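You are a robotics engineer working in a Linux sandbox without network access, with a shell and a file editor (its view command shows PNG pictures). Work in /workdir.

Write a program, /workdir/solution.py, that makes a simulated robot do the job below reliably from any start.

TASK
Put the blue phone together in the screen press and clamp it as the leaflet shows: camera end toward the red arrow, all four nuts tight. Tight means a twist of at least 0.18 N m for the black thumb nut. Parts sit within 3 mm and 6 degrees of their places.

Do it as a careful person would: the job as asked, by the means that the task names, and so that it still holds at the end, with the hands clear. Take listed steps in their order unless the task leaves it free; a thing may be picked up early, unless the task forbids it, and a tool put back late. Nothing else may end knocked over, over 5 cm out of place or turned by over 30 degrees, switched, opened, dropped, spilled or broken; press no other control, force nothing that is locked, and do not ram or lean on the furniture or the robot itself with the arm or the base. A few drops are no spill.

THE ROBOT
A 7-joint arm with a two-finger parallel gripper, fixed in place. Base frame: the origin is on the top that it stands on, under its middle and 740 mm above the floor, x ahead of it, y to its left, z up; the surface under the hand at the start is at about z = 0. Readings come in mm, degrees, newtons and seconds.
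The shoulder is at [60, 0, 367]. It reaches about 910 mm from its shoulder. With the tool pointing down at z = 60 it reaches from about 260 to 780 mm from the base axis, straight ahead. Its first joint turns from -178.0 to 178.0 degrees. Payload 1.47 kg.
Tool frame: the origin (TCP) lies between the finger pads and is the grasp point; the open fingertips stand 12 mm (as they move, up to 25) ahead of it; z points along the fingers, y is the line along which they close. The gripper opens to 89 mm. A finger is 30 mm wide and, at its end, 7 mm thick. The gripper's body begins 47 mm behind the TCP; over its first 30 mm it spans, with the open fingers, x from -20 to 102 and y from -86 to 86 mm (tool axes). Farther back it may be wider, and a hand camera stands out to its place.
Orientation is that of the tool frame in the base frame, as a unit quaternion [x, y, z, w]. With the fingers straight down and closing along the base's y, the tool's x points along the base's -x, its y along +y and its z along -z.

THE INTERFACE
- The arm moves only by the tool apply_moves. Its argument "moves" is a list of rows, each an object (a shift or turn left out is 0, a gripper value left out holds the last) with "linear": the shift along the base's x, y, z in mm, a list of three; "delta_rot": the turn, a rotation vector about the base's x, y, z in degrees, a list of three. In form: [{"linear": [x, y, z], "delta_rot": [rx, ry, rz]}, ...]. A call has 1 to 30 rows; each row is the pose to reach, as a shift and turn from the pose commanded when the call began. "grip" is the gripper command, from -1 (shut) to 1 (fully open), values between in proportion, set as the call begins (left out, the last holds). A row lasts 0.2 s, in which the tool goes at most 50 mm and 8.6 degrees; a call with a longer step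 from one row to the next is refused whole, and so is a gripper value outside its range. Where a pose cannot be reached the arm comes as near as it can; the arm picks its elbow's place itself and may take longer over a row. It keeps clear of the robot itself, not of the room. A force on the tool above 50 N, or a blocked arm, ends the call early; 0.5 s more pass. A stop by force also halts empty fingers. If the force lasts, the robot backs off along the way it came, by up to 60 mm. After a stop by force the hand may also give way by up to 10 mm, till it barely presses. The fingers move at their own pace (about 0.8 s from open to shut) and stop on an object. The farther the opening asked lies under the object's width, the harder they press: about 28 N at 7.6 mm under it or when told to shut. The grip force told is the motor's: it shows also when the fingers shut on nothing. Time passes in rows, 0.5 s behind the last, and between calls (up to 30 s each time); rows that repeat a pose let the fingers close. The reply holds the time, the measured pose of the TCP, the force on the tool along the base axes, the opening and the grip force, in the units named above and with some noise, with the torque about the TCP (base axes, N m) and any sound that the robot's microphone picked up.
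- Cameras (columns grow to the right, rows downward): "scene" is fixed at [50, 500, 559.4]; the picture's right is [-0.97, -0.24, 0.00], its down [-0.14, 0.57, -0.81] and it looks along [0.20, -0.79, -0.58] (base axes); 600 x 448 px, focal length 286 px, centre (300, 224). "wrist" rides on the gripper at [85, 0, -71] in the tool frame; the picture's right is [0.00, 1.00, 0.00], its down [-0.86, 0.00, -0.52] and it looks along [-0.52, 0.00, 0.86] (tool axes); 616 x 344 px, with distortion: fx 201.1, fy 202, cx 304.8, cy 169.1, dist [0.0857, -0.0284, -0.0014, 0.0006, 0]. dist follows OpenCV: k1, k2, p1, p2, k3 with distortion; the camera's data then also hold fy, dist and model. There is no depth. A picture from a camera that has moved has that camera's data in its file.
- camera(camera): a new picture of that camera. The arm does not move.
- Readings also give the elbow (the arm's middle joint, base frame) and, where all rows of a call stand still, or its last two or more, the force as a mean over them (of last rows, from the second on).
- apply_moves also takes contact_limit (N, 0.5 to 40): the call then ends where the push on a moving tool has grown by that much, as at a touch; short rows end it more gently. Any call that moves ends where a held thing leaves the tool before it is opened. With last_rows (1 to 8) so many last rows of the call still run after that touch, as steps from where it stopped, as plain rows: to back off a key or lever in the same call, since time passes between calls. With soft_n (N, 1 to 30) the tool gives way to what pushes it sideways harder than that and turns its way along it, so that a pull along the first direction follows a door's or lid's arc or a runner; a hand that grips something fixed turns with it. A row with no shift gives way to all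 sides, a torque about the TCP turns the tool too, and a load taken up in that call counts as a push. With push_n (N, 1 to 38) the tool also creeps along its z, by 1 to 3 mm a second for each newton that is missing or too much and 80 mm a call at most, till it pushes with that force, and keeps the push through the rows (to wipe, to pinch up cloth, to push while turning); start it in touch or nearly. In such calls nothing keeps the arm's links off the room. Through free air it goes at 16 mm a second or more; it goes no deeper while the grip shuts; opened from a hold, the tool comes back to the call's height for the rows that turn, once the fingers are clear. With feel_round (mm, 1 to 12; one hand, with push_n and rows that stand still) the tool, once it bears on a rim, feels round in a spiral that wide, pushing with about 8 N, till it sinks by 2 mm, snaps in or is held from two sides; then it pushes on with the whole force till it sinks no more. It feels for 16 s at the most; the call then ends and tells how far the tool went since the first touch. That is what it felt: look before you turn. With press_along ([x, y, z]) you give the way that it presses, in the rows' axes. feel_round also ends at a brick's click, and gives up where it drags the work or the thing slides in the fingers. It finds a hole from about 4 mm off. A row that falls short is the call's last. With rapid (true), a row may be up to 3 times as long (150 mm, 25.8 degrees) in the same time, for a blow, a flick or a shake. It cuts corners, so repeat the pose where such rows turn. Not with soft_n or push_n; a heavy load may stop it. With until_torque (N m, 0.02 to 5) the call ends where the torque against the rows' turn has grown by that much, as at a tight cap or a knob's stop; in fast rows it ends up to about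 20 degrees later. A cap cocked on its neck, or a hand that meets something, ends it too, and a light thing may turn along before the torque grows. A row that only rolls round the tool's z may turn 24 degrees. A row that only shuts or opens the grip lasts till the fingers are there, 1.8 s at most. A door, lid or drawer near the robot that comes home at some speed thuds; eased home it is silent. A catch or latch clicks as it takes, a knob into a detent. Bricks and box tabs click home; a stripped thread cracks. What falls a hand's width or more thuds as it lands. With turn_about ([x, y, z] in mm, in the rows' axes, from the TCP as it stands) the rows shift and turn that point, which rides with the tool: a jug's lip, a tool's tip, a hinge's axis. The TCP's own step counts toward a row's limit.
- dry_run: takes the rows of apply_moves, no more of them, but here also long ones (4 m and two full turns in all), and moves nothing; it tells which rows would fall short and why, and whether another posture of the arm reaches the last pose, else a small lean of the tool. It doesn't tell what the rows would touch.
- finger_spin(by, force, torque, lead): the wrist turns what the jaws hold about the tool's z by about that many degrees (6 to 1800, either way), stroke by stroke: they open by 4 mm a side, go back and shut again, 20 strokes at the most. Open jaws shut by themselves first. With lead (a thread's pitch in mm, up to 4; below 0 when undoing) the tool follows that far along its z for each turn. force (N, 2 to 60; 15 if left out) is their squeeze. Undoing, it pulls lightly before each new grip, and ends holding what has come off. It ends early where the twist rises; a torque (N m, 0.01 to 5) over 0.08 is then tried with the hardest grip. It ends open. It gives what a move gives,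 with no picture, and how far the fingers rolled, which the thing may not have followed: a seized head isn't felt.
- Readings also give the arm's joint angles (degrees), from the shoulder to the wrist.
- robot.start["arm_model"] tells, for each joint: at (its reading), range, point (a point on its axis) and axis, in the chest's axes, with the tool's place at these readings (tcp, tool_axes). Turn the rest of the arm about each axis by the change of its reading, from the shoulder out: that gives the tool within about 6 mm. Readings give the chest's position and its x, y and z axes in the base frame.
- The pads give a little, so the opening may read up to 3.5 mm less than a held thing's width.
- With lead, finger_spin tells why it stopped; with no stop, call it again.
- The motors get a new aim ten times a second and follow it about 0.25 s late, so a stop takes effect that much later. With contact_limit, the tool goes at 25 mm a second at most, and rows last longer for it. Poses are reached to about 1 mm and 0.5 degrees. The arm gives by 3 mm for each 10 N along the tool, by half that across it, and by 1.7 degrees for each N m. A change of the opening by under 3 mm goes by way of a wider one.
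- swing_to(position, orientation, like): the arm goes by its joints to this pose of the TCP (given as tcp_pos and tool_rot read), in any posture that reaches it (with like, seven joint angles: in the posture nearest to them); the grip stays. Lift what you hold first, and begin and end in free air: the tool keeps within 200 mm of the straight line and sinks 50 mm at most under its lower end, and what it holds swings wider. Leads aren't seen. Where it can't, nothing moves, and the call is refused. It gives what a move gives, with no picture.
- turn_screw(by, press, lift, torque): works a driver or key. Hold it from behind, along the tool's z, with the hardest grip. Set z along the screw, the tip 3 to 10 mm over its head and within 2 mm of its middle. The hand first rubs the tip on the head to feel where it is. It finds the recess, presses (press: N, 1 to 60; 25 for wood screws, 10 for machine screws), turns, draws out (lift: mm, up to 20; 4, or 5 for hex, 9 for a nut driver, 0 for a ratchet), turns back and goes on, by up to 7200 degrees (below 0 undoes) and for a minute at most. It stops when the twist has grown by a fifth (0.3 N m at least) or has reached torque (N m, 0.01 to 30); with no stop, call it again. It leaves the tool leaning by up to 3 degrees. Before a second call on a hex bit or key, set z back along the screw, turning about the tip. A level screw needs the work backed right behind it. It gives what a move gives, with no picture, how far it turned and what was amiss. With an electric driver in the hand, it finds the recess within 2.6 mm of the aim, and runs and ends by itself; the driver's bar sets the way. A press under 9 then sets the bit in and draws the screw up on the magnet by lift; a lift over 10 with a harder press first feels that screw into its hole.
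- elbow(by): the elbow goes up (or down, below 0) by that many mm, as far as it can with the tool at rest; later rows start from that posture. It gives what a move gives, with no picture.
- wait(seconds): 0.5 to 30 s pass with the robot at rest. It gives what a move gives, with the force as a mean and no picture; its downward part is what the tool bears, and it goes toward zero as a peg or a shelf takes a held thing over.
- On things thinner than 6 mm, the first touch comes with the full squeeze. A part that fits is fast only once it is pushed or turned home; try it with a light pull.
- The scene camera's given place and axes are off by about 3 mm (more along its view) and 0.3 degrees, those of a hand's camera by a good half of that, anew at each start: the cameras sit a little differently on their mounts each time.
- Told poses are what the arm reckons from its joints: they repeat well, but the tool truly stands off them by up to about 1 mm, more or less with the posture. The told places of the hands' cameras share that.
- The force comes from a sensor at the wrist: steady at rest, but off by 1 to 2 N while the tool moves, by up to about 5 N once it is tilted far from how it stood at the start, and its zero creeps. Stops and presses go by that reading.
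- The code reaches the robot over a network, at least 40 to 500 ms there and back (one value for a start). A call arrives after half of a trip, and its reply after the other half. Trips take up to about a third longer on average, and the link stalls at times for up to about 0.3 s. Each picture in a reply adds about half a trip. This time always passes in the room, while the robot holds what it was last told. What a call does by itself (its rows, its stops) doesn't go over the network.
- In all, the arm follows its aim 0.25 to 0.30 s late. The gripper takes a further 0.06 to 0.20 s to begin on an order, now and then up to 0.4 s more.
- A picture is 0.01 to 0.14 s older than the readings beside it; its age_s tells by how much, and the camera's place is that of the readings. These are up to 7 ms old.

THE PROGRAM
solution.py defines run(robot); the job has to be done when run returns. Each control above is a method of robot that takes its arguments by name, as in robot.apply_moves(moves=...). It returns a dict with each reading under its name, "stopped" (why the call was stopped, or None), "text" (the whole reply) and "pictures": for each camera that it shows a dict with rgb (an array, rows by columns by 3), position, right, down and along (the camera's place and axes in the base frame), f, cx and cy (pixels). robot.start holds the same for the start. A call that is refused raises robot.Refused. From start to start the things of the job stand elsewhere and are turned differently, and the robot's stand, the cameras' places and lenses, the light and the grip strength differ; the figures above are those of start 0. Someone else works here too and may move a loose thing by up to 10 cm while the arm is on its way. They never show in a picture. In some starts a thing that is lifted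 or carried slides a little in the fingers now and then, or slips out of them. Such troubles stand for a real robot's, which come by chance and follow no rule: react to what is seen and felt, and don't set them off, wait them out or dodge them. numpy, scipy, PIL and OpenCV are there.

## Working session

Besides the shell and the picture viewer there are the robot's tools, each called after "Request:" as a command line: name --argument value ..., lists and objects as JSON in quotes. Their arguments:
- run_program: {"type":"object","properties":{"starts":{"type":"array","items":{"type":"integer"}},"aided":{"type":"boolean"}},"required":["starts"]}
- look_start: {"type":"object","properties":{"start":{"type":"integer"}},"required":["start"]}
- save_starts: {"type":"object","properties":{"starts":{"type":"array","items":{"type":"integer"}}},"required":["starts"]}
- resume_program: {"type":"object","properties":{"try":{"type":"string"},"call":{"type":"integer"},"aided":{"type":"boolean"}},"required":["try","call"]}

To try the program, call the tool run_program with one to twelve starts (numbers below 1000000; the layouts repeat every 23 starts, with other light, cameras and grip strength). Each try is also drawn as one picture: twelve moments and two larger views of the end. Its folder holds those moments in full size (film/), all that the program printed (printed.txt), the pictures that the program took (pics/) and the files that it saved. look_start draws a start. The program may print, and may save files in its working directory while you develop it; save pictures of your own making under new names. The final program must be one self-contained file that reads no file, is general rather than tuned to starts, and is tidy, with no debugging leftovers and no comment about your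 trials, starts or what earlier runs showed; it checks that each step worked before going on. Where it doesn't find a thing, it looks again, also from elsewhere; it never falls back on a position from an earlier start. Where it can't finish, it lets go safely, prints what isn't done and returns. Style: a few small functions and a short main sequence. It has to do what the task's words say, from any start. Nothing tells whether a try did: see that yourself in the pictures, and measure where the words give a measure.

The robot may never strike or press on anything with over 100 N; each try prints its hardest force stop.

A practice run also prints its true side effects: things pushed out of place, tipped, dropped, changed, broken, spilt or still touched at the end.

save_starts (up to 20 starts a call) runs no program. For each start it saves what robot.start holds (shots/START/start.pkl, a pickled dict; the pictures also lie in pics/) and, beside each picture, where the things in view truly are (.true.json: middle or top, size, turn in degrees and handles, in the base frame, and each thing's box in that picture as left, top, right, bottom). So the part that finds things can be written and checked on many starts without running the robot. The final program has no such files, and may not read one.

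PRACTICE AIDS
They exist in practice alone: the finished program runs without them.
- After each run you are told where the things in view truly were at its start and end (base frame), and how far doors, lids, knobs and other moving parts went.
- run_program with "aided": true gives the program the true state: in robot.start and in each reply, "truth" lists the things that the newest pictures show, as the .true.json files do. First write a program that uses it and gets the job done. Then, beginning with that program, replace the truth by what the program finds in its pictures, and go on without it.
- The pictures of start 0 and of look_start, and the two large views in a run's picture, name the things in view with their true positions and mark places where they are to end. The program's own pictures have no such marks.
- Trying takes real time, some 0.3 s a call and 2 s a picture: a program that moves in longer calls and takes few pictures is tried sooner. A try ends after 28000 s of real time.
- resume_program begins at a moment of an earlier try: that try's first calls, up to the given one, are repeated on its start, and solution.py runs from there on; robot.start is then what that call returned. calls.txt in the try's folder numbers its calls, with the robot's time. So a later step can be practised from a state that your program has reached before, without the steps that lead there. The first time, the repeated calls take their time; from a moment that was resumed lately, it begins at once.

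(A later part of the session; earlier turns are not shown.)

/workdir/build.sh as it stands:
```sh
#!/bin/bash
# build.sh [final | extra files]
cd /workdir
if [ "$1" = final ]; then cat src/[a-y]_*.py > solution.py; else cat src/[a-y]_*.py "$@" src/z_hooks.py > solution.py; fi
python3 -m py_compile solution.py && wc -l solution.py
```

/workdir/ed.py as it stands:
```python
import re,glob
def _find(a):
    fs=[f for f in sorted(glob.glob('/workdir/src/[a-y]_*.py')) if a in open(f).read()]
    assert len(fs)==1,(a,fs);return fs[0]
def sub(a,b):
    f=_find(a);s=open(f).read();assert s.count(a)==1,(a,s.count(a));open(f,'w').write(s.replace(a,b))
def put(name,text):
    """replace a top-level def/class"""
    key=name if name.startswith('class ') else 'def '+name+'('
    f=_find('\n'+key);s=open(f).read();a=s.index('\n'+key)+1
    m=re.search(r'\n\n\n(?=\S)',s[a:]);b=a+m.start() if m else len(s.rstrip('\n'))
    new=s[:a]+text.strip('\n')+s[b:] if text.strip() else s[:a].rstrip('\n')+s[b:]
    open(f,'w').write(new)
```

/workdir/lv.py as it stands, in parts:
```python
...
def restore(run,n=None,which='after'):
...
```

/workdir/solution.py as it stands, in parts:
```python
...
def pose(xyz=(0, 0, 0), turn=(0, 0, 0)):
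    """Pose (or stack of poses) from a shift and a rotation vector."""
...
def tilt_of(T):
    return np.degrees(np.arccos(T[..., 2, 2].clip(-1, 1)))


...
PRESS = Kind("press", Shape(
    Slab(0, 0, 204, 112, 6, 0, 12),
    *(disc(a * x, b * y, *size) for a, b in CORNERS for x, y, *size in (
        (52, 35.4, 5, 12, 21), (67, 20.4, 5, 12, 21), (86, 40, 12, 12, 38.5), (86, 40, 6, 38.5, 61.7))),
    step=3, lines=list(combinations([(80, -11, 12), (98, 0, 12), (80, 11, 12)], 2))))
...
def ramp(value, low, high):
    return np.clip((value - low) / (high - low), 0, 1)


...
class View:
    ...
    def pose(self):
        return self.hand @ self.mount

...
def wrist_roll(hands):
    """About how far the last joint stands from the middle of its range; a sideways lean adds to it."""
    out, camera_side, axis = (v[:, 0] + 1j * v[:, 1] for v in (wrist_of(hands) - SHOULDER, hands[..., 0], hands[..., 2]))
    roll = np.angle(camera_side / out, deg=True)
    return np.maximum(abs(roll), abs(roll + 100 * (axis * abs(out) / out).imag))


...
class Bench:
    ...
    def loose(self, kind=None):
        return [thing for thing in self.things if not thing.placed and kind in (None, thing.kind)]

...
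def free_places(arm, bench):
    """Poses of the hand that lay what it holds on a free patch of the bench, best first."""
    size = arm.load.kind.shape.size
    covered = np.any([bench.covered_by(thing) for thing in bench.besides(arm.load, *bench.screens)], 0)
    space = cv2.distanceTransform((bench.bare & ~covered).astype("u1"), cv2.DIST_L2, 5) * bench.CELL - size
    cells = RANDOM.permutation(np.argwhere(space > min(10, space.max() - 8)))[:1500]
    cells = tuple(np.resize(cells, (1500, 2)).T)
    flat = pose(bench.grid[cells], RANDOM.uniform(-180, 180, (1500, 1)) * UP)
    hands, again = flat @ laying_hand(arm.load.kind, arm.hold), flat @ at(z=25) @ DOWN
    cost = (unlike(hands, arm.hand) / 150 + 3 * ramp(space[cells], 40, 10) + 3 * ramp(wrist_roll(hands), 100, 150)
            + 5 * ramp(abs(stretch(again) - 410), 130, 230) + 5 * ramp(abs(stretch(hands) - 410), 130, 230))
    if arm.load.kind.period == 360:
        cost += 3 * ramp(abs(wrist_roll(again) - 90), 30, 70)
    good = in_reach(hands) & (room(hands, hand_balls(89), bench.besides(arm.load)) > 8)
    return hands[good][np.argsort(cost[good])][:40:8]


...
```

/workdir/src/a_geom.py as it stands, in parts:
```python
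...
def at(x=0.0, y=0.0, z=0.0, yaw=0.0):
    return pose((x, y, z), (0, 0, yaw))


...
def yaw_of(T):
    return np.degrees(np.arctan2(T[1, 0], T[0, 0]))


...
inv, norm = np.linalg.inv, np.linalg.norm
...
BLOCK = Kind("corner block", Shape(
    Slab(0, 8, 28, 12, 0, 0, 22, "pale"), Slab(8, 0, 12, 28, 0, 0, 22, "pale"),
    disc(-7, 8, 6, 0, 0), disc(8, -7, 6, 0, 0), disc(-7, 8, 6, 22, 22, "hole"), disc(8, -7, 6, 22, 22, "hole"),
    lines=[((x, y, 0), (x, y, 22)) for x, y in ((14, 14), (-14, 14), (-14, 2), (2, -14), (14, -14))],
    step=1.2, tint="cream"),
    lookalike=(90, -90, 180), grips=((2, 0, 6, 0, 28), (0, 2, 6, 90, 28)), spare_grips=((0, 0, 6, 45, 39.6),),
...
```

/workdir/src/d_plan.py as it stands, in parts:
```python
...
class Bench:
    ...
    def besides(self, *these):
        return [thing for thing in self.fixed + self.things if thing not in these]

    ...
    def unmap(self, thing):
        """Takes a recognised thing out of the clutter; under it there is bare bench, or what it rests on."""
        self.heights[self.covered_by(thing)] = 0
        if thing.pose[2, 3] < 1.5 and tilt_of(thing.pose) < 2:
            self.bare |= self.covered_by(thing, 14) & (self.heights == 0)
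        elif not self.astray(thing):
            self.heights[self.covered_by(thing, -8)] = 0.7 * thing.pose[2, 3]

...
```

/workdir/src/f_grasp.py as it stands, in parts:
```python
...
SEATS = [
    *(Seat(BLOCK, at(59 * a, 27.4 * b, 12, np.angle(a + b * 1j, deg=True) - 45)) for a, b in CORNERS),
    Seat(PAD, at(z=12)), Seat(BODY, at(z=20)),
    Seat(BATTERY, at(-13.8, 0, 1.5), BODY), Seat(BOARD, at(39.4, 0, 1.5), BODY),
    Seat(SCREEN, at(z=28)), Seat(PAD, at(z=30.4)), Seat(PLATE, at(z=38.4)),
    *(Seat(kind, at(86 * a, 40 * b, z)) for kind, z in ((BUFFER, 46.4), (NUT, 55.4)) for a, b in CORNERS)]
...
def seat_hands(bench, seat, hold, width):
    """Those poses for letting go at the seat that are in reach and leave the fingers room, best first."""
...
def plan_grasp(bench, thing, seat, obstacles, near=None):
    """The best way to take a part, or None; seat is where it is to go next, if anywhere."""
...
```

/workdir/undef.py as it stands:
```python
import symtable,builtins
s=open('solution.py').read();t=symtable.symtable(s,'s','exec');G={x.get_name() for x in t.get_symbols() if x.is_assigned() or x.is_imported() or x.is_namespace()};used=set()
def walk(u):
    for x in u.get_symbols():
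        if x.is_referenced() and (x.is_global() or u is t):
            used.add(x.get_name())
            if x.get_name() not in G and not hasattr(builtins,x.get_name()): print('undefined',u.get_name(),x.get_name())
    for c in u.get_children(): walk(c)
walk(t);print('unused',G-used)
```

```bash
cd /workdir && cut -c1-150 runs/056_start348/log.txt | grep -v plan_grasp | head -24; ./build.sh >/dev/null; cat > t_seat.py <<'E'
from lv import *
a,bench,m=restore('045_start325',198)
t=[t for t in bench.things if t.kind is BLOCK and not t.placed][0];seat=SEATS[2]
for p in (at(122,345,0,-23),at(38,380,0,-11),at(380,440,0,100),at(380,440,0,-40)):
    t.pose=p;bench.unmap(t);bench.failed_grasps=[]
    for k in range(4):
        g=plan_grasp(bench,t,seat,bench.besides(t));h=seat_hands(bench,seat,inv(g.hand)@t.pose,28);print(p[:2,3],round(yaw_of(g.hand)),round(g.cost,2),g.direct,[round(yaw_of(x)) for x in h]);bench.failed_grasps.extend(h)
E
head -12 lv.py | cut -c1-200; python3 t_seat.py
```

```text
[0] bench press(239.6,144.7,0.0 y-90.1 t0.0)s0.00 ['(15.3,238.2,-0.8 y0.5 t60.4)', '(-607.7,237.1,1.5 y0.4 t59.9)']
[198] > untwist   
[200]     apply_moves 15 {} 473.3 [360.1, 233.5, 350.9] F [0.3, 0.2, 0.0] op 88.8 0.1 j3 151 j57 -10 -13 M -0.01 el 656.9  stops so far: 2
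[201]     elbow 0 {'by': -30} 474.9 [360.2, 233.4, 350.5] F [0.4, 0.6, -0.1] op 88.8 0.1 j3 126 j57 -27 1 M -0.01 el 628.1  stops so far: 2
[203]     apply_moves 9 {} 477.9 [518.1, 355.9, 350.4] F [0.5, 0.2, 0.2] op 88.8 0.0 j3 61 j57 -30 -4 M 0.0 el 595.0  stops so far: 2
[204]     elbow 0 {'by': 200} 479.6 [518.1, 356.0, 350.9] F [0.2, 0.5, -0.2] op 88.8 0.0 j3 23 j57 -9 -17 M 0.0 el 619.1  stops so far: 2
[204] < untwist None cpu 0.2
[206]     apply_moves 11 {} 483.2 [459.4, 370.8, 65.1] F [0.5, 0.6, -0.3] op 88.8 0.1 j3 1 j57 -24 46 M -0.01 el 575.2  stops so far: 2
[207]    look (523.7,390.4,154.0 y-71.7 t162.6)
[209]     apply_moves 14 {} 487.9 [97.5, 481.2, 64.1] F [0.4, 0.5, 0.1] op 88.8 0.0 j3 -5 j57 -40 66 M -0.01 el 597.1  stops so far: 2
[210]    look (132.4,536.7,154.2 y-33.2 t163.7)
[210] end pad(242.1,307.0,0.0 y166.1 t0.0)s0.97 (-162.3,2.3,0.0 y-103.8 t0.0) False
[210] end buffer(120.1,251.1,0.0 y-0.0 t0.0)s0.88 (-106.2,-119.6,0.0 y90.1 t0.0) False
[210] end plate(388.4,177.4,0.0 y81.9 t0.0)s0.84 (-32.9,148.8,0.0 y172.0 t0.0) False
[210] end battery(390.4,5.7,0.0 y-97.2 t0.0)s0.75 (138.8,151.0,-0.0 y-7.1 t0.0) False
[210] end nut(291.2,4.7,0.0 y-0.0 t0.0)s0.96 (140.0,51.8,-0.0 y90.1 t0.0) False
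[210] end screen(229.5,-101.3,5.7 y3.3 t1.8)s0.92 (246.0,-9.8,5.6 y93.4 t1.9) False
[210] end body(285.5,-184.6,0.0 y177.6 t0.0)s0.71 (329.2,46.4,-0.1 y-92.4 t0.0) False
[210] end board(371.6,-95.5,4.8 y-85.1 t3.0)s0.79 (240.0,132.3,4.7 y4.9 t3.0) False
[210] end nut(506.6,-149.4,0.0 y0.0 t0.0)s0.92 (293.8,267.4,-0.1 y90.1 t0.0) False
[210] end nut(433.6,-65.4,0.0 y0.0 t0.0)s0.88 (209.9,194.3,-0.0 y90.1 t0.0) False
[210] end nut(446.2,-159.0,0.0 y-0.0 t0.0)s0.84 (303.4,207.1,-0.1 y90.1 t0.0) False
[210] end nut(408.3,-299.3,0.0 y0.0 t0.0)s0.51 (443.8,169.3,-0.1 y90.1 t0.0) False
[210] end buffer(73.6,447.4,0.0 y0.0 t0.0)s0.92 (-302.5,-166.4,0.1 y90.1 t0.0) False
"""lv.py RUN n1 n2 ... : overlays of logged views (after-state). options via env SC (scale), CROP=x,y,z,size"""
from off import *
import sys
ALLK={k.name:k for k in (*PARTS,PRESS,PROP,WALL,STAND)}
@cache
def state(run):
    S=pickle.load(open(f'runs/{run}/state.pkl','rb'))
    for k,m in enumerate(S['views']): m['k']=k
    return S
def getview(run,m):
    f=sorted(glob.glob(f'runs/{run}/pics/*_wrist.png'),key=lambda f:int(os.path.basename(f).split('_')[0]))[m['k']-len(state(run)['views'])]
    return View(loadpic(f),m['hand'],m['mount'],m['op'])
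[122. 345.] 67 0.98 True [-90]
[122. 345.] 67 2.98 True [-90]
[122. 345.] 67 4.01 True [-90]
[122. 345.] 67 4.01 True [-90]
[ 38. 380.] 79 0.98 True [-90]
[ 38. 380.] 79 2.98 True [-90]
[ 38. 380.] 79 4.01 True [-90]
[ 38. 380.] 79 4.01 True [-90]
[380. 440.] 10 0.01 True [90]
[380. 440.] -170 1.12 True [-90]
[380. 440.] 10 2.01 True [90]
[380. 440.] -170 3.12 True [-90]
[380. 440.] 50 0.98 True [-90]
[380. 440.] 50 2.98 True [-90]
[380. 440.] 50 4.01 True [-90]
[380. 440.] 50 4.01 True [-90]
```

```bash
cd /workdir && python3 - <<'E'
from ed import *
sub('''    if arm.load.kind.period == 360:
        cost += 3 * ramp(abs(wrist_roll(again) - 90), 30, 70)
''','''    if arm.load.kind.period == 360:     # it has to lie so that the hand can take it again either way round
        rolls = np.array([wrist_roll(again @ at(yaw=direction)) for *_, direction, _ in arm.load.kind.grips])
        cost += 3 * ramp(abs(rolls - 90).max(0), 30, 70)
''')
E
./build.sh >/dev/null; cat > t_seat.py <<'E'
from lv import *
import time
a,bench,m=restore('045_start325',198)
t=[t for t in bench.things if t.kind is BLOCK and not t.placed][0];seat=SEATS[2]
for p in (at(122,345,0,-23),at(380,440,0,-40)):
    t.pose=p;bench.unmap(t);bench.failed_grasps=[]
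    for k in range(4):
        g=plan_grasp(bench,t,seat,bench.besides(t));h=seat_hands(bench,seat,inv(g.hand)@t.pose,28);print(t.pose[:2,3].round(),round(yaw_of(g.hand)),round(g.cost,2),g.direct,[round(yaw_of(x)) for x in h]);bench.failed_grasps.extend(h)
        a.load,a.hold,a.hand=t,inv(g.hand)@t.pose,g.hand
        t.pose=free_places(a,bench)[0]@a.hold
bench.failed_grasps=[]
for t in bench.loose():
    if t.kind.period==360:
        g=plan_grasp(bench,t,None,bench.besides(t));a.load,a.hold,a.hand=t,inv(g.hand)@t.pose,g.hand
        f=free_places(a,bench);print(t.kind.name,len(f),wrist_roll(f).round())
for seat in SEATS:
    if seat.holder is PRESS:
        t=bench.loose(seat.kind)[0];t0=time.time();g=plan_grasp(bench,t,seat,bench.besides(t));print(seat.kind.name,round(g.cost,2),g.direct,round(tilt_of(g.hand)),round(time.time()-t0,1))
E
python3 t_seat.py; ./build.sh final; python3 undef.py; awk 'length>125' solution.py | wc -l; diff final_v49.py solution.py
```

```text
[122. 345.] 67 0.98 True [-90]
[ 92. 349.] -136 0.75 True [90]
[ 96. 361.] 129 2.01 True [90]
[108. 345.] -55 3.27 True [-90]
[380. 440.] 50 0.98 True [-90]
[380. 437.] -175 0.01 True [90]
[376. 445.] 100 2.01 True [90]
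[396. 445.] -170 3.23 True [-90]
battery 5 [44. 48. 59. 31. 48.]
touch screen 5 [64. 95. 80. 85. 79.]
phone body 5 [ 63.  74. 100.  68. 104.]
main board 5 [39. 55. 51. 40. 50.]
corner block 5 [35. 41. 38. 67. 44.]
corner block 5 [37. 38. 36. 26. 43.]
corner block 0.01 True 180 0.0
corner block 5.01 False 180 0.3
corner block 0.01 True 180 0.0
corner block 0.01 True 180 0.0
press pad 0.0 True 180 0.1
phone body 19.66 True 180 1.1
touch screen 0.04 True 178 0.0
press pad 0.0 True 180 0.1
press plate 0.0 True 180 0.1
buffer 1.6 True 164 0.5
buffer 1.6 True 164 0.4
buffer 1.6 True 164 0.4
buffer 1.6 True 164 0.4
thumb nut 0.0 True 180 0.1
thumb nut 0.0 True 180 0.1
thumb nut 1.6 True 164 0.5
thumb nut 0.0 True 180 0.1
1986 solution.py
unused {'run'}
0
325a326
> REGRASP = 5     # cost of a grasp after which the part has to be put down and taken anew
1097,1101c1098,1105
<     """Work close to the column can turn the forearm over; high above the bench it is brought back."""
<     azimuth = np.clip(to_polar(arm.hand)[1], -60, 60)
<     high = from_polar([380, azimuth, 350, np.clip(to_polar(arm.hand)[3] + arm.joints[6] / 2, -120, 120), 0, 0])
<     if travel(arm, bench, [high]) is not None and abs(arm.joints[4]) > 80:
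<         with suppress(arm.robot.Refused):
---
>     """Work close to the column can turn forearm or upper arm over; high above the bench they are brought back."""
>     _, azimuth, _, roll, *_ = to_polar(arm.hand)
>     azimuth, roll = np.clip(azimuth, -60, 60), np.clip(roll + arm.joints[6] / 2, -120, 120)
>     high = from_polar([380, azimuth, 350, roll, 0, 0])
>     if travel(arm, bench, [high]) is None:
>         return
>     with suppress(arm.robot.Refused):
>         if abs(arm.joints[4]) > 80:
1105a1110,1115
>     with suppress(arm.robot.Refused):
>         if abs(arm.joints[2]) > 100:    # reaching out with the elbow to one side turns the upper arm
>             arm.note(arm.robot.elbow(by=-30), [arm.aim])
>             travel(arm, bench, from_polar([(radius, azimuth + aside, height, roll, 0, 0) for aside in (0, 25, -25, 50, -50)
>                                            for radius, height in ((580, 350), (520, 200))]))
>             arm.lift_elbow()
1144c1154
<     if abs(arm.joints[4]) > 80:
---
>     if abs(arm.joints[4]) > 80 or abs(arm.joints[2]) > 120:
1427a1438,1446
> def seating_cost(bench, seat, hold, width):
>     """A cost for how awkward it is to seat a part with this hold, or REGRASP if it cannot be done."""
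>     hands = seat_hands(bench, seat, hold, width)
>     costs = ramp(wrist_roll(hands), 80, 120) * (stretch(hands) < 135)
>     for failed in bench.failed_grasps:
>         costs += 2 * ramp(unlike(hands, failed), 40, 15)
>     return costs.clip(0, REGRASP - 1).min(initial=REGRASP)
> 
> 
1455,1456c1474,1475
<                     direct = bool(seat and square[k] and len(seat_hands(bench, seat, inv(local[k]), width)))
<                     grasp = Grasp(hands[k], width, opening, direct, total + 5 * (not direct))
---
>                     onward = seating_cost(bench, seat, inv(local[k]), width) if seat and square[k] else REGRASP
>                     grasp = Grasp(hands[k], width, opening, onward < REGRASP, total + onward)
1520,1521c1539,1541
<     if arm.load.kind.period == 360:
<         cost += 3 * ramp(abs(wrist_roll(again) - 90), 30, 70)
---
>     if arm.load.kind.period == 360:     # it has to lie so that the hand can take it again either way round
>         rolls = np.array([wrist_roll(again @ at(yaw=direction)) for *_, direction, _ in arm.load.kind.grips])
>         cost += 3 * ramp(abs(rolls - 90).max(0), 30, 70)
1756a1777
>         bench.failed_grasps.extend(hands)
```

```bash
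cd /workdir && cp -r src src_v57 && cp solution.py final_v57.py && tail -5 solution.py
```

```text
        print("The phone is assembled and clamped.")
    except Exception as trouble:    # whatever it is, the hand still has to let go safely
        print(f"Stopped: {trouble}. Not done: {', '.join(name for _, _, name in steps)}.")
    if bench:
        withdraw(arm, bench)
```

Request:
run_program --starts '[357,358,359,360,361,362,363,364,365,366,367,371]'

```text
start 357: the program ran to its end; ended at 2823 s after 1505 calls; force stops 0; side effects: none; picture: runs/057_start357/film.png
truly, at the start (base frame, mm): cream corner block middle [452.0, 98.0, 11.0], turned 26.0 degrees; cream corner block middle [444.0, 244.0, 11.0], turned 16.0 degrees; cream corner block middle [362.0, 238.0, 11.0], turned -101.0 degrees; cream corner block middle [501.0, 125.0, 11.0], turned 3.0 degrees; red press pad middle [358.0, 24.0, 4.0], turned 41.0 degrees; red press pad middle [222.0, 36.0, 4.0], turned -127.0 degrees; blue phone body middle [534.0, -289.0, 4.0], turned 99.0 degrees; small main board middle [693.0, -208.0, 9.0], turned -42.0 degrees; slim black battery middle [661.0, -139.0, 11.0], turned -44.0 degrees; white touch screen middle [634.0, -295.0, 10.0], turned 45.0 degrees; clear press plate middle [562.0, -18.0, 16.0], turned -45.0 degrees; yellow buffer middle [367.0, -179.0, 5.0], turned -116.0 degrees; yellow buffer middle [355.0, 151.0, 5.0], turned -126.0 degrees; yellow buffer middle [404.0, 202.0, 5.0], turned -101.0 degrees; yellow buffer middle [346.0, -132.0, 5.0], turned -93.0 degrees; black thumb nut middle [743.0, -267.0, 7.0], turned 172.0 degrees
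truly, at the end (base frame, mm): cream corner block middle [518.0, -139.0, 23.0], turned -45.0 degrees; cream corner block middle [434.0, -55.0, 23.0], turned 45.0 degrees; cream corner block middle [395.0, -94.0, 23.0], turned 135.0 degrees; cream corner block middle [478.0, -178.0, 23.0], turned -135.0 degrees; red press pad middle [456.0, -116.0, 16.0], turned -45.0 degrees; red press pad middle [456.0, -117.0, 34.0], turned 135.0 degrees; blue phone body middle [457.0, -117.0, 24.0], turned -45.0 degrees; white touch screen middle [457.0, -116.0, 29.0], turned -45.0 degrees; clear press plate middle [457.0, -117.0, 54.0], turned -45.0 degrees; black thumb nut middle [424.0, -28.0, 62.0], turned -174.0 degrees; black thumb nut middle [545.0, -149.0, 62.0], turned -53.0 degrees; black thumb nut middle [367.0, -84.0, 62.0], turned 52.0 degrees; black thumb nut middle [489.0, -206.0, 62.0], turned 79.0 degrees; press leaflet middle [699.0, 126.0, 133.0], turned -45.0 degrees; white cell spacer middle [131.0, 152.0, 6.0], turned -43.0 degrees
A nut is tight at 0.29 N m.
A nut is tight at 0.28 N m.
A nut is tight at 0.29 N m.
A nut is tight at 0.26 N m.
The phone is assembled and clamped.

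start 358: the program ran to its end; ended at 2756 s after 1466 calls; force stops 0; side effects: none; picture: runs/057_start358/film.png
truly, at the start (base frame, mm): cream corner block middle [345.0, 7.0, 11.0], turned 35.0 degrees; cream corner block middle [308.0, 63.0, 11.0], turned 88.0 degrees; cream corner block middle [428.0, 126.0, 11.0], turned 127.0 degrees; cream corner block middle [428.0, 47.0, 11.0], turned -165.0 degrees; red press pad middle [295.0, -232.0, 4.0], turned 111.0 degrees; red press pad middle [207.0, -2.0, 4.0], turned -140.0 degrees; blue phone body middle [461.0, -315.0, 4.0], turned -143.0 degrees; small main board middle [721.0, -243.0, 7.0], turned -55.0 degrees; slim black battery middle [628.0, -163.0, 11.0], turned -38.0 degrees; white touch screen middle [574.0, -384.0, 9.0], turned 44.0 degrees; clear press plate middle [527.0, -53.0, 16.0], turned -45.0 degrees; yellow buffer middle [428.0, 188.0, 5.0], turned 111.0 degrees; yellow buffer middle [429.0, -256.0, 5.0], turned 3.0 degrees; yellow buffer middle [326.0, -72.0, 5.0], turned -79.0 degrees; yellow buffer middle [294.0, 137.0, 5.0], turned -175.0 degrees; black thumb nut middle [661.0, -103.0, 7.0], turned -45.0 degrees
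truly, at the end (base frame, mm): cream corner block middle [399.0, -91.0, 23.0], turned 45.0 degrees; cream corner block middle [482.0, -174.0, 23.0], turned -45.0 degrees; cream corner block middle [443.0, -213.0, 23.0], turned -135.0 degrees; cream corner block middle [359.0, -130.0, 23.0], turned 135.0 degrees; red press pad middle [421.0, -152.0, 34.0], turned 135.0 degrees; blue phone body middle [421.0, -152.0, 24.0], turned -45.0 degrees; clear press plate middle [421.0, -153.0, 54.0], turned -45.0 degrees; black thumb nut middle [510.0, -185.0, 62.0], turned -86.0 degrees; black thumb nut middle [453.0, -241.0, 62.0], turned -103.0 degrees; black thumb nut middle [332.0, -120.0, 62.0], turned 161.0 degrees; black thumb nut middle [388.0, -63.0, 62.0], turned 171.0 degrees; press leaflet middle [664.0, 80.0, 133.0], turned -44.0 degrees; white cell spacer middle [95.0, 117.0, 6.0], turned -43.0 degrees
A nut is tight at 0.27 N m.
A nut is tight at 0.27 N m.
A nut is tight at 0.31 N m.
A nut is tight at 0.27 N m.
The phone is assembled and clamped.

start 359: the program ran to its end; ended at 2470 s after 1258 calls; force stops 0; side effects: none; picture: runs/057_start359/film.png
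truly, at the start (base frame, mm): cream corner block middle [371.0, 209.0, 11.0], turned -29.0 degrees; cream corner block middle [256.0, -121.0, 11.0], turned -69.0 degrees; cream corner block middle [419.0, 146.0, 11.0], turned 162.0 degrees; cream corner block middle [417.0, 282.0, 11.0], turned -165.0 degrees; red press pad middle [323.0, 42.0, 4.0], turned 49.0 degrees; red press pad middle [219.0, 104.0, 4.0], turned -134.0 degrees; blue phone body middle [488.0, -233.0, 4.0], turned -153.0 degrees; small main board middle [684.0, -161.0, 12.0], turned -45.0 degrees; slim black battery middle [620.0, -103.0, 11.0], turned -38.0 degrees; white touch screen middle [617.0, -242.0, 10.0], turned 41.0 degrees; clear press plate middle [509.0, 19.0, 16.0], turned -42.0 degrees; yellow buffer middle [300.0, 214.0, 5.0], turned -54.0 degrees; yellow buffer middle [301.0, 151.0, 5.0], turned -91.0 degrees; yellow buffer middle [391.0, 101.0, 5.0], turned 158.0 degrees; yellow buffer middle [450.0, 359.0, 5.0], turned 91.0 degrees; black thumb nut middle [555.0, -125.0, 7.0], turned -144.0 degrees
truly, at the end (base frame, mm): cream corner block middle [443.0, -143.0, 23.0], turned -135.0 degrees; cream corner block middle [360.0, -58.0, 23.0], turned 135.0 degrees; cream corner block middle [482.0, -104.0, 23.0], turned -45.0 degrees; cream corner block middle [398.0, -20.0, 23.0], turned 45.0 degrees; red press pad middle [421.0, -80.0, 16.0], turned -45.0 degrees; red press pad middle [421.0, -82.0, 34.0], turned 135.0 degrees; blue phone body middle [421.0, -81.0, 24.0], turned -45.0 degrees; white touch screen middle [421.0, -81.0, 29.0], turned -45.0 degrees; clear press plate middle [421.0, -81.0, 54.0], turned -45.0 degrees; black thumb nut middle [510.0, -114.0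, 62.0], turned 175.0 degrees; black thumb nut middle [332.0, -49.0, 62.0], turned 174.0 degrees; black thumb nut middle [388.0, 8.0, 62.0], turned 173.0 degrees; black thumb nut middle [453.0, -170.0, 62.0], turned 99.0 degrees; press leaflet middle [664.0, 162.0, 133.0], turned -45.0 degrees; white cell spacer middle [95.0, 187.0, 6.0], turned -43.0 degrees; orange hood middle [202.0, 322.0, 32.0], turned -45.0 degrees
A nut is tight at 0.29 N m.
A nut is tight at 0.27 N m.
A nut is tight at 0.33 N m.
A nut is tight at 0.29 N m.
The phone is assembled and clamped.

start 360: the program ran to its end; ended at 2342 s after 1258 calls; force stops 0; side effects: none; picture: runs/057_start360/film.png
truly, at the start (base frame, mm): cream corner block middle [218.0, 344.0, 11.0], turned 150.0 degrees; cream corner block middle [242.0, 410.0, 11.0], turned 147.0 degrees; cream corner block middle [272.0, 349.0, 11.0], turned 97.0 degrees; cream corner block middle [175.0, 399.0, 11.0], turned 99.0 degrees; red press pad middle [387.0, 99.0, 4.0], turned 145.0 degrees; red press pad middle [221.0, 219.0, 4.0], turned 110.0 degrees; blue phone body middle [539.0, 132.0, 4.0], turned -159.0 degrees; small main board middle [693.0, 392.0, 10.0], turned -10.0 degrees; slim black battery middle [615.0, 370.0, 11.0], turned -11.0 degrees; white touch screen middle [704.0, 214.0, 10.0], turned 93.0 degrees; clear press plate middle [448.0, 350.0, 16.0], turned -1.0 degrees; yellow buffer middle [315.0, 393.0, 5.0], turned -4.0 degrees; yellow buffer middle [338.0, 435.0, 5.0], turned 34.0 degrees; black thumb nut middle [682.0, 309.0, 7.0], turned -8.0 degrees; black thumb nut middle [639.0, 206.0, 7.0], turned -88.0 degrees; black thumb nut middle [626.0, 433.0, 7.0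], turned 24.0 degrees
truly, at the end (base frame, mm): cream corner block middle [396.0, 267.0, 23.0], turned 90.0 degrees; cream corner block middle [514.0, 268.0, 23.0], turned 0.0 degrees; cream corner block middle [514.0, 212.0, 23.0], turned -90.0 degrees; cream corner block middle [396.0, 212.0, 23.0], turned -180.0 degrees; red press pad middle [455.0, 239.0, 16.0], turned 0.0 degrees; red press pad middle [455.0, 241.0, 34.0], turned 0.0 degrees; blue phone body middle [455.0, 240.0, 24.0], turned 0.0 degrees; clear press plate middle [455.0, 240.0, 54.0], turned 0.0 degrees; black thumb nut middle [541.0, 280.0, 62.0], turned -96.0 degrees; black thumb nut middle [369.0, 200.0, 62.0], turned -88.0 degrees; black thumb nut middle [541.0, 200.0, 62.0], turned 85.0 degrees; black thumb nut middle [369.0, 280.0, 62.0], turned 28.0 degrees; press leaflet middle [455.0, 584.0, 133.0], turned 0.0 degrees; white cell spacer middle [35.0, 200.0, 6.0], turned 2.0 degrees
A nut is tight at 0.27 N m.
A nut is tight at 0.28 N m.
A nut is tight at 0.29 N m.
A nut is tight at 0.27 N m.
The phone is assembled and clamped.

start 361: the program ran to its end; ended at 3117 s after 1558 calls; force stops 0; side effects: none; picture: runs/057_start361/film.png
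truly, at the start (base frame, mm): cream corner block middle [371.0, -187.0, 11.0], turned 47.0 degrees; cream corner block middle [382.0, 99.0, 11.0], turned -117.0 degrees; cream corner block middle [303.0, 99.0, 11.0], turned -56.0 degrees; cream corner block middle [456.0, 232.0, 11.0], turned 85.0 degrees; red press pad middle [370.0, -18.0, 4.0], turned 45.0 degrees; red press pad middle [248.0, 6.0, 4.0], turned 67.0 degrees; blue phone body middle [637.0, -264.0, 4.0], turned 41.0 degrees; small main board middle [749.0, -216.0, 11.0], turned -41.0 degrees; slim black battery middle [698.0, -151.0, 11.0], turned -11.0 degrees; white touch screen middle [670.0, -330.0, 10.0], turned 45.0 degrees; clear press plate middle [537.0, 0.0, 16.0], turned -46.0 degrees; yellow buffer middle [441.0, 86.0, 5.0], turned 60.0 degrees; yellow buffer middle [568.0, -237.0, 5.0], turned -175.0 degrees; yellow buffer middle [352.0, 136.0, 5.0], turned -40.0 degrees; yellow buffer middle [493.0, 145.0, 5.0], turned -29.0 degrees; black thumb nut middle [478.0, -262.0, 7.0], turned -167.0 degrees
truly, at the end (base frame, mm): cream corner block middle [469.0, -90.0, 23.0], turned 45.0 degrees; cream corner block middle [514.0, -213.0, 23.0], turned -135.0 degrees; cream corner block middle [430.0, -130.0, 23.0], turned 135.0 degrees; cream corner block middle [553.0, -174.0, 23.0], turned -45.0 degrees; red press pad middle [491.0, -151.0, 16.0], turned -46.0 degrees; red press pad middle [491.0, -152.0, 34.0], turned 135.0 degrees; blue phone body middle [491.0, -151.0, 24.0], turned -46.0 degrees; clear press plate middle [492.0, -152.0, 54.0], turned 135.0 degrees; black thumb nut middle [581.0, -185.0, 62.0], turned 123.0 degrees; black thumb nut middle [459.0, -63.0,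 62.0], turned -120.0 degrees; black thumb nut middle [402.0, -120.0, 62.0], turned 32.0 degrees; black thumb nut middle [524.0, -241.0, 62.0], turned 168.0 degrees; black dust cap middle [268.0, 128.0, 14.0], turned -45.0 degrees; press leaflet middle [734.0, 91.0, 133.0], turned -45.0 degrees; black dust cap middle [237.0, 159.0, 14.0], turned -45.0 degrees; white cell spacer middle [166.0, 117.0, 6.0], turned -43.0 degrees
A nut is tight at 0.27 N m.
A nut is tight at 0.33 N m.
A nut is tight at 0.27 N m.
A nut is tight at 0.27 N m.
The phone is assembled and clamped.

start 362: the program ran to its end; ended at 2479 s after 1343 calls; force stops 0; side effects: none; picture: runs/057_start362/film.png
truly, at the start (base frame, mm): cream corner block middle [78.0, -392.0, 11.0], turned -48.0 degrees; cream corner block middle [420.0, -145.0, 11.0], turned 116.0 degrees; cream corner block middle [168.0, -99.0, 11.0], turned -107.0 degrees; cream corner block middle [359.0, -256.0, 11.0], turned -138.0 degrees; red press pad middle [172.0, -247.0, 4.0], turned -5.0 degrees; red press pad middle [164.0, -162.0, 4.0], turned -2.0 degrees; blue phone body middle [35.0, -554.0, 4.0], turned 177.0 degrees; small main board middle [321.0, -638.0, 12.0], turned -95.0 degrees; slim black battery middle [271.0, -566.0, 2.0], turned -93.0 degrees; white touch screen middle [122.0, -645.0, 8.0], turned -8.0 degrees; clear press plate middle [322.0, -416.0, 16.0], turned -91.0 degrees; yellow buffer middle [292.0, -281.0, 5.0], turned 154.0 degrees; yellow buffer middle [298.0, -209.0, 5.0], turned -62.0 degrees; yellow buffer middle [303.0, -84.0, 5.0], turned -91.0 degrees; yellow buffer middle [403.0, -502.0, 5.0], turned -103.0 degrees; black thumb nut middle [381.0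, -692.0, 7.0], turned -154.0 degrees
truly, at the end (base frame, mm): cream corner block middle [218.0, -464.0, 23.0], turned -90.0 degrees; cream corner block middle [163.0, -346.0, 23.0], turned 90.0 degrees; cream corner block middle [218.0, -346.0, 23.0], turned 0.0 degrees; cream corner block middle [162.0, -464.0, 23.0], turned -180.0 degrees; red press pad middle [190.0, -405.0, 34.0], turned -90.0 degrees; clear press plate middle [190.0, -405.0, 54.0], turned -90.0 degrees; black thumb nut middle [150.0, -319.0, 62.0], turned 149.0 degrees; black thumb nut middle [230.0, -319.0, 62.0], turned -54.0 degrees; black thumb nut middle [150.0, -491.0, 62.0], turned -53.0 degrees; black thumb nut middle [230.0, -491.0, 62.0], turned -69.0 degrees; black dust cap middle [230.0, -49.0, 14.0], turned -90.0 degrees; press leaflet middle [538.0, -406.0, 133.0], turned -90.0 degrees; black dust cap middle [230.0, -5.0, 14.0], turned -90.0 degrees; white cell spacer middle [150.0, 15.0, 6.0], turned -88.0 degrees; blue button cap middle [230.0, 37.0, 14.0], turned -90.0 degrees; orange hood middle [320.0, 35.0, 32.0], turned -90.0 degrees
A nut is tight at 0.29 N m.
A nut is tight at 0.30 N m.
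A nut is tight at 0.33 N m.
A nut is tight at 0.31 N m.
The phone is assembled and clamped.

start 363: the program ran to its end; ended at 2901 s after 1663 calls; force stops 0; side effects: none; picture: runs/057_start363/film.png
truly, at the start (base frame, mm): cream corner block middle [305.0, 65.0, 11.0], turned -78.0 degrees; cream corner block middle [340.0, 274.0, 11.0], turned 165.0 degrees; cream corner block middle [470.0, 166.0, 11.0], turned 60.0 degrees; cream corner block middle [429.0, 49.0, 11.0], turned 100.0 degrees; red press pad middle [346.0, -8.0, 4.0], turned 39.0 degrees; red press pad middle [183.0, 36.0, 4.0], turned 44.0 degrees; blue phone body middle [470.0, -305.0, 4.0], turned 52.0 degrees; small main board middle [732.0, -206.0, 11.0], turned -30.0 degrees; slim black battery middle [646.0, -156.0, 9.0], turned -42.0 degrees; white touch screen middle [650.0, -288.0, 10.0], turned 35.0 degrees; clear press plate middle [564.0, -15.0, 16.0], turned 143.0 degrees; yellow buffer middle [252.0, -215.0, 5.0], turned 130.0 degrees; yellow buffer middle [408.0, -206.0, 5.0], turned 167.0 degrees; yellow buffer middle [439.0, 248.0, 5.0], turned -89.0 degrees; yellow buffer middle [389.0, 130.0, 5.0], turned 96.0 degrees; black thumb nut middle [780.0, -162.0, 7.0], turned -140.0 degrees
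truly, at the end (base frame, mm): cream corner block middle [395.0, -94.0, 23.0], turned 135.0 degrees; cream corner block middle [517.0, -139.0, 23.0], turned -45.0 degrees; cream corner block middle [478.0, -178.0, 23.0], turned -135.0 degrees; cream corner block middle [434.0, -56.0, 23.0], turned 45.0 degrees; red press pad middle [457.0, -117.0, 34.0], turned -45.0 degrees; clear press plate middle [456.0, -117.0, 54.0], turned 135.0 degrees; black thumb nut middle [367.0, -84.0, 62.0], turned -137.0 degrees; black thumb nut middle [424.0, -28.0, 62.0], turned 34.0 degrees; black thumb nut middle [545.0, -149.0, 62.0], turned 151.0 degrees; black thumb nut middle [489.0, -206.0, 62.0], turned -16.0 degrees; black dust cap middle [233.0, 163.0, 14.0], turned -45.0 degrees; press leaflet middle [702.0, 128.0, 133.0], turned -45.0 degrees; black dust cap middle [202.0, 194.0, 14.0], turned -45.0 degrees; white cell spacer middle [131.0, 152.0, 6.0], turned -43.0 degrees; blue button cap middle [172.0, 224.0, 14.0], turned -45.0 degrees
A nut is tight at 0.26 N m.
A nut is tight at 0.25 N m.
A nut is tight at 0.26 N m.
A nut is tight at 0.26 N m.
The phone is assembled and clamped.

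start 364: the program ran to its end; ended at 2608 s after 1276 calls; force stops 0; side effects: none; picture: runs/057_start364/film.png
truly, at the start (base frame, mm): cream corner block middle [402.0, 293.0, 11.0], turned 14.0 degrees; cream corner block middle [296.0, 210.0, 11.0], turned -175.0 degrees; cream corner block middle [319.0, 155.0, 11.0], turned -125.0 degrees; cream corner block middle [153.0, -87.0, 11.0], turned -75.0 degrees; red press pad middle [284.0, 24.0, 4.0], turned 51.0 degrees; red press pad middle [209.0, 62.0, 4.0], turned 47.0 degrees; blue phone body middle [364.0, -270.0, 4.0], turned -36.0 degrees; small main board middle [645.0, -179.0, 11.0], turned -55.0 degrees; slim black battery middle [577.0, -145.0, 11.0], turned -46.0 degrees; white touch screen middle [561.0, -307.0, 10.0], turned 45.0 degrees; clear press plate middle [465.0, -12.0, 16.0], turned -49.0 degrees; yellow buffer middle [223.0, -81.0, 5.0], turned 34.0 degrees; yellow buffer middle [513.0, 67.0, 5.0], turned 69.0 degrees; yellow buffer middle [221.0, 167.0, 5.0], turned 88.0 degrees; yellow buffer middle [263.0, 289.0, 5.0], turned 133.0 degrees; black thumb nut middle [630.0, -66.0, 7.0], turned -31.0 degrees
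truly, at the end (base frame, mm): cream corner block middle [408.0, -178.0, 23.0], turned -135.0 degrees; cream corner block middle [447.0, -139.0, 23.0], turned -45.0 degrees; cream corner block middle [325.0, -94.0, 23.0], turned 136.0 degrees; cream corner block middle [363.0, -55.0, 23.0], turned 45.0 degrees; red press pad middle [386.0, -116.0, 16.0], turned -45.0 degrees; red press pad middle [386.0, -116.0, 34.0], turned -45.0 degrees; blue phone body middle [386.0, -116.0, 24.0], turned -45.0 degrees; clear press plate middle [385.0, -117.0, 54.0], turned 135.0 degrees; black thumb nut middle [418.0, -206.0, 62.0], turned 149.0 degrees; black thumb nut middle [474.0, -149.0, 62.0], turned 146.0 degrees; black thumb nut middle [296.0, -84.0, 62.0], turned 127.0 degrees; black thumb nut middle [353.0, -28.0, 62.0], turned -177.0 degrees; black dust cap middle [162.0, 163.0, 14.0], turned -45.0 degrees; press leaflet middle [628.0, 126.0, 133.0], turned -45.0 degrees; black dust cap middle [131.0, 194.0, 14.0], turned -45.0 degrees
A nut is tight at 0.28 N m.
A nut is tight at 0.28 N m.
A nut is tight at 0.28 N m.
A nut is tight at 0.26 N m.
The phone is assembled and clamped.

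start 365: the program ran to its end; ended at 2682 s after 1276 calls; force stops 0; side effects: none; picture: runs/057_start365/film.png
truly, at the start (base frame, mm): cream corner block middle [87.0, -329.0, 11.0], turned 156.0 degrees; cream corner block middle [362.0, -62.0, 11.0], turned 26.0 degrees; cream corner block middle [289.0, -230.0, 11.0], turned -97.0 degrees; cream corner block middle [359.0, -214.0, 11.0], turned 173.0 degrees; red press pad middle [192.0, -155.0, 4.0], turned 1.0 degrees; red press pad middle [202.0, -75.0, 4.0], turned 174.0 degrees; blue phone body middle [103.0, -519.0, 4.0], turned 11.0 degrees; small main board middle [238.0, -525.0, 3.0], turned -80.0 degrees; slim black battery middle [336.0, -514.0, 11.0], turned -92.0 degrees; white touch screen middle [200.0, -603.0, 10.0], turned -1.0 degrees; clear press plate middle [330.0, -363.0, 16.0], turned -89.0 degrees; yellow buffer middle [-28.0, -242.0, 5.0], turned 164.0 degrees; yellow buffer middle [416.0, -7.0, 5.0], turned 125.0 degrees; yellow buffer middle [97.0, -248.0, 5.0], turned 11.0 degrees; yellow buffer middle [425.0, -93.0, 5.0], turned -94.0 degrees; black thumb nut middle [315.0, -161.0, 7.0], turned 94.0 degrees
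truly, at the end (base frame, mm): cream corner block middle [162.0, -296.0, 23.0], turned 90.0 degrees; cream corner block middle [218.0, -414.0, 23.0], turned -90.0 degrees; cream corner block middle [162.0, -414.0, 23.0], turned 180.0 degrees; cream corner block middle [218.0, -296.0, 23.0], turned 0.0 degrees; red press pad middle [190.0, -355.0, 16.0], turned -90.0 degrees; red press pad middle [190.0, -356.0, 34.0], turned 90.0 degrees; clear press plate middle [190.0, -354.0, 54.0], turned -90.0 degrees; black thumb nut middle [150.0, -269.0, 62.0], turned -6.0 degrees; black thumb nut middle [230.0, -269.0, 62.0], turned -25.0 degrees; black thumb nut middle [150.0, -441.0, 62.0], turned 106.0 degrees; black thumb nut middle [230.0, -441.0, 62.0], turned 87.0 degrees; press leaflet middle [514.0, -339.0, 133.0], turned -93.0 degrees; black dust cap middle [230.0, 1.0, 14.0], turned -90.0 degrees; black dust cap middle [230.0, 45.0, 14.0], turned -90.0 degrees; white cell spacer middle [150.0, 65.0, 6.0], turned -88.0 degrees; orange hood middle [320.0, 85.0, 32.0], turned -90.0 degrees
A nut is tight at 0.25 N m.
A nut is tight at 0.22 N m.
A nut is tight at 0.27 N m.
A nut is tight at 0.25 N m.
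The phone is assembled and clamped.

start 366: the program ran to its end; ended at 2681 s after 1451 calls; force stops 0; side effects: none; picture: runs/057_start366/film.png
truly, at the start (base frame, mm): cream corner block middle [321.0, -129.0, 11.0], turned -156.0 degrees; cream corner block middle [345.0, 156.0, 11.0], turned 32.0 degrees; cream corner block middle [277.0, -189.0, 11.0], turned 136.0 degrees; cream corner block middle [423.0, 264.0, 11.0], turned 131.0 degrees; red press pad middle [359.0, 19.0, 4.0], turned 51.0 degrees; red press pad middle [224.0, 3.0, 4.0], turned 42.0 degrees; blue phone body middle [576.0, -195.0, 4.0], turned 43.0 degrees; small main board middle [716.0, -178.0, 11.0], turned -47.0 degrees; slim black battery middle [676.0, -118.0, 9.0], turned -30.0 degrees; white touch screen middle [580.0, -349.0, 7.0], turned 40.0 degrees; clear press plate middle [561.0, -3.0, 16.0], turned -44.0 degrees; yellow buffer middle [307.0, 69.0, 5.0], turned 134.0 degrees; yellow buffer middle [490.0, -54.0, 5.0], turned 42.0 degrees; yellow buffer middle [375.0, 229.0, 5.0], turned -118.0 degrees; yellow buffer middle [484.0, 98.0, 5.0], turned -159.0 degrees; black thumb nut middle [385.0, -180.0, 7.0], turned 126.0 degrees
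truly, at the end (base frame, mm): cream corner block middle [479.0, -178.0, 23.0], turned -135.0 degrees; cream corner block middle [434.0, -55.0, 23.0], turned 45.0 degrees; cream corner block middle [395.0, -94.0, 23.0], turned 135.0 degrees; cream corner block middle [517.0, -139.0, 23.0], turned -45.0 degrees; red press pad middle [456.0, -117.0, 34.0], turned -45.0 degrees; blue phone body middle [456.0, -116.0, 24.0], turned -45.0 degrees; clear press plate middle [457.0, -117.0, 54.0], turned -45.0 degrees; black thumb nut middle [545.0, -149.0, 62.0], turned 85.0 degrees; black thumb nut middle [489.0, -206.0, 62.0], turned -72.0 degrees; black thumb nut middle [367.0, -84.0, 62.0], turned -140.0 degrees; black thumb nut middle [424.0, -28.0, 62.0], turned 111.0 degrees; black dust cap middle [233.0, 163.0, 14.0], turned -45.0 degrees; press leaflet middle [677.0, 129.0, 133.0], turned -47.0 degrees; black dust cap middle [202.0, 194.0, 14.0], turned -45.0 degrees; white cell spacer middle [131.0, 152.0, 6.0], turned -43.0 degrees; blue button cap middle [172.0, 224.0, 14.0], turned -45.0 degrees
A nut is tight at 0.27 N m.
A nut is tight at 0.30 N m.
A nut is tight at 0.30 N m.
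A nut is tight at 0.26 N m.
The phone is assembled and clamped.

start 367: the program ran to its end; ended at 2514 s after 1391 calls; force stops 0; side effects: none; picture: runs/057_start367/film.png
truly, at the start (base frame, mm): cream corner block middle [412.0, 170.0, 11.0], turned 143.0 degrees; cream corner block middle [424.0, -271.0, 11.0], turned 176.0 degrees; cream corner block middle [503.0, 247.0, 11.0], turned 148.0 degrees; cream corner block middle [322.0, 40.0, 11.0], turned -144.0 degrees; red press pad middle [413.0, -18.0, 4.0], turned -138.0 degrees; red press pad middle [249.0, -38.0, 4.0], turned 42.0 degrees; blue phone body middle [519.0, -352.0, 4.0], turned -22.0 degrees; small main board middle [742.0, -230.0, 12.0], turned -45.0 degrees; slim black battery middle [715.0, -154.0, 9.0], turned -41.0 degrees; white touch screen middle [683.0, -321.0, 10.0], turned 51.0 degrees; clear press plate middle [594.0, -54.0, 16.0], turned -47.0 degrees; yellow buffer middle [380.0, 215.0, 5.0], turned 51.0 degrees; yellow buffer middle [385.0, 91.0, 5.0], turned -133.0 degrees; yellow buffer middle [515.0, 78.0, 5.0], turned -132.0 degrees; yellow buffer middle [246.0, 59.0, 5.0], turned 66.0 degrees; black thumb nut middle [837.0, -195.0, 7.0], turned -123.0 degrees
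truly, at the end (base frame, mm): cream corner block middle [470.0, -91.0, 23.0], turned 45.0 degrees; cream corner block middle [514.0, -214.0, 23.0], turned -135.0 degrees; cream corner block middle [553.0, -175.0, 23.0], turned -45.0 degrees; cream corner block middle [430.0, -130.0, 23.0], turned 135.0 degrees; red press pad middle [491.0, -152.0, 34.0], turned 135.0 degrees; blue phone body middle [492.0, -152.0, 24.0], turned -45.0 degrees; clear press plate middle [491.0, -152.0, 54.0], turned -45.0 degrees; black thumb nut middle [402.0, -120.0, 62.0], turned -166.0 degrees; black thumb nut middle [581.0, -185.0, 62.0], turned 91.0 degrees; black thumb nut middle [524.0, -241.0, 62.0], turned -12.0 degrees; black thumb nut middle [459.0, -63.0, 62.0], turned -44.0 degrees; black dust cap middle [268.0, 128.0, 14.0], turned -45.0 degrees; press leaflet middle [734.0, 91.0, 133.0], turned -45.0 degrees; black dust cap middle [237.0, 159.0, 14.0], turned -45.0 degrees; white cell spacer middle [166.0, 117.0, 6.0], turned -43.0 degrees; blue button cap middle [207.0, 189.0, 14.0], turned -45.0 degrees
A nut is tight at 0.26 N m.
A nut is tight at 0.27 N m.
A nut is tight at 0.28 N m.
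A nut is tight at 0.23 N m.
The phone is assembled and clamped.

start 371: the program ran to its end; ended at 2497 s after 1331 calls; force stops 0; side effects: none; picture: runs/057_start371/film.png
truly, at the start (base frame, mm): cream corner block middle [160.0, 465.0, 11.0], turned -14.0 degrees; cream corner block middle [379.0, 465.0, 11.0], turned 105.0 degrees; cream corner block middle [524.0, 401.0, 11.0], turned -3.0 degrees; cream corner block middle [375.0, 392.0, 11.0], turned 73.0 degrees; red press pad middle [242.0, 308.0, 4.0], turned -14.0 degrees; red press pad middle [263.0, 399.0, 4.0], turned 2.0 degrees; blue phone body middle [285.0, -185.0, 4.0], turned 178.0 degrees; small main board middle [372.0, -97.0, 12.0], turned -85.0 degrees; slim black battery middle [392.0, 6.0, 10.0], turned -97.0 degrees; white touch screen middle [231.0, -102.0, 10.0], turned 3.0 degrees; clear press plate middle [389.0, 178.0, 16.0], turned -98.0 degrees; yellow buffer middle [73.0, 448.0, 5.0], turned 87.0 degrees; yellow buffer middle [353.0, 325.0, 5.0], turned -3.0 degrees; yellow buffer middle [439.0, 405.0, 5.0], turned -12.0 degrees; yellow buffer middle [120.0, 252.0, 5.0], turned -170.0 degrees; black thumb nut middle [434.0, -66.0, 7.0], turned 144.0 degrees
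truly, at the end (base frame, mm): cream corner block middle [212.0, 86.0, 23.0], turned 180.0 degrees; cream corner block middle [268.0, 86.0, 23.0], turned -90.0 degrees; cream corner block middle [268.0, 204.0, 23.0], turned 0.0 degrees; cream corner block middle [212.0, 204.0, 23.0], turned 90.0 degrees; red press pad middle [240.0, 146.0, 16.0], turned -90.0 degrees; red press pad middle [240.0, 145.0, 34.0], turned 90.0 degrees; blue phone body middle [240.0, 144.0, 24.0], turned -90.0 degrees; clear press plate middle [240.0, 146.0, 54.0], turned -90.0 degrees; yellow buffer middle [280.0, 60.0, 51.0], turned 102.0 degrees; black thumb nut middle [200.0, 231.0, 62.0], turned -66.0 degrees; black thumb nut middle [280.0, 231.0, 62.0], turned 119.0 degrees; black thumb nut middle [280.0, 59.0, 62.0], turned 128.0 degrees; black thumb nut middle [200.0, 59.0, 62.0], turned 124.0 degrees; black dust cap middle [280.0, 501.0, 14.0], turned -90.0 degrees; black dust cap middle [280.0, 545.0, 14.0], turned -90.0 degrees; white cell spacer middle [200.0, 565.0, 6.0], turned -88.0 degrees
A nut is tight at 0.31 N m.
A nut is tight at 0.27 N m.
A nut is tight at 0.32 N m.
A nut is tight at 0.30 N m.
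The phone is assembled and clamped.
```

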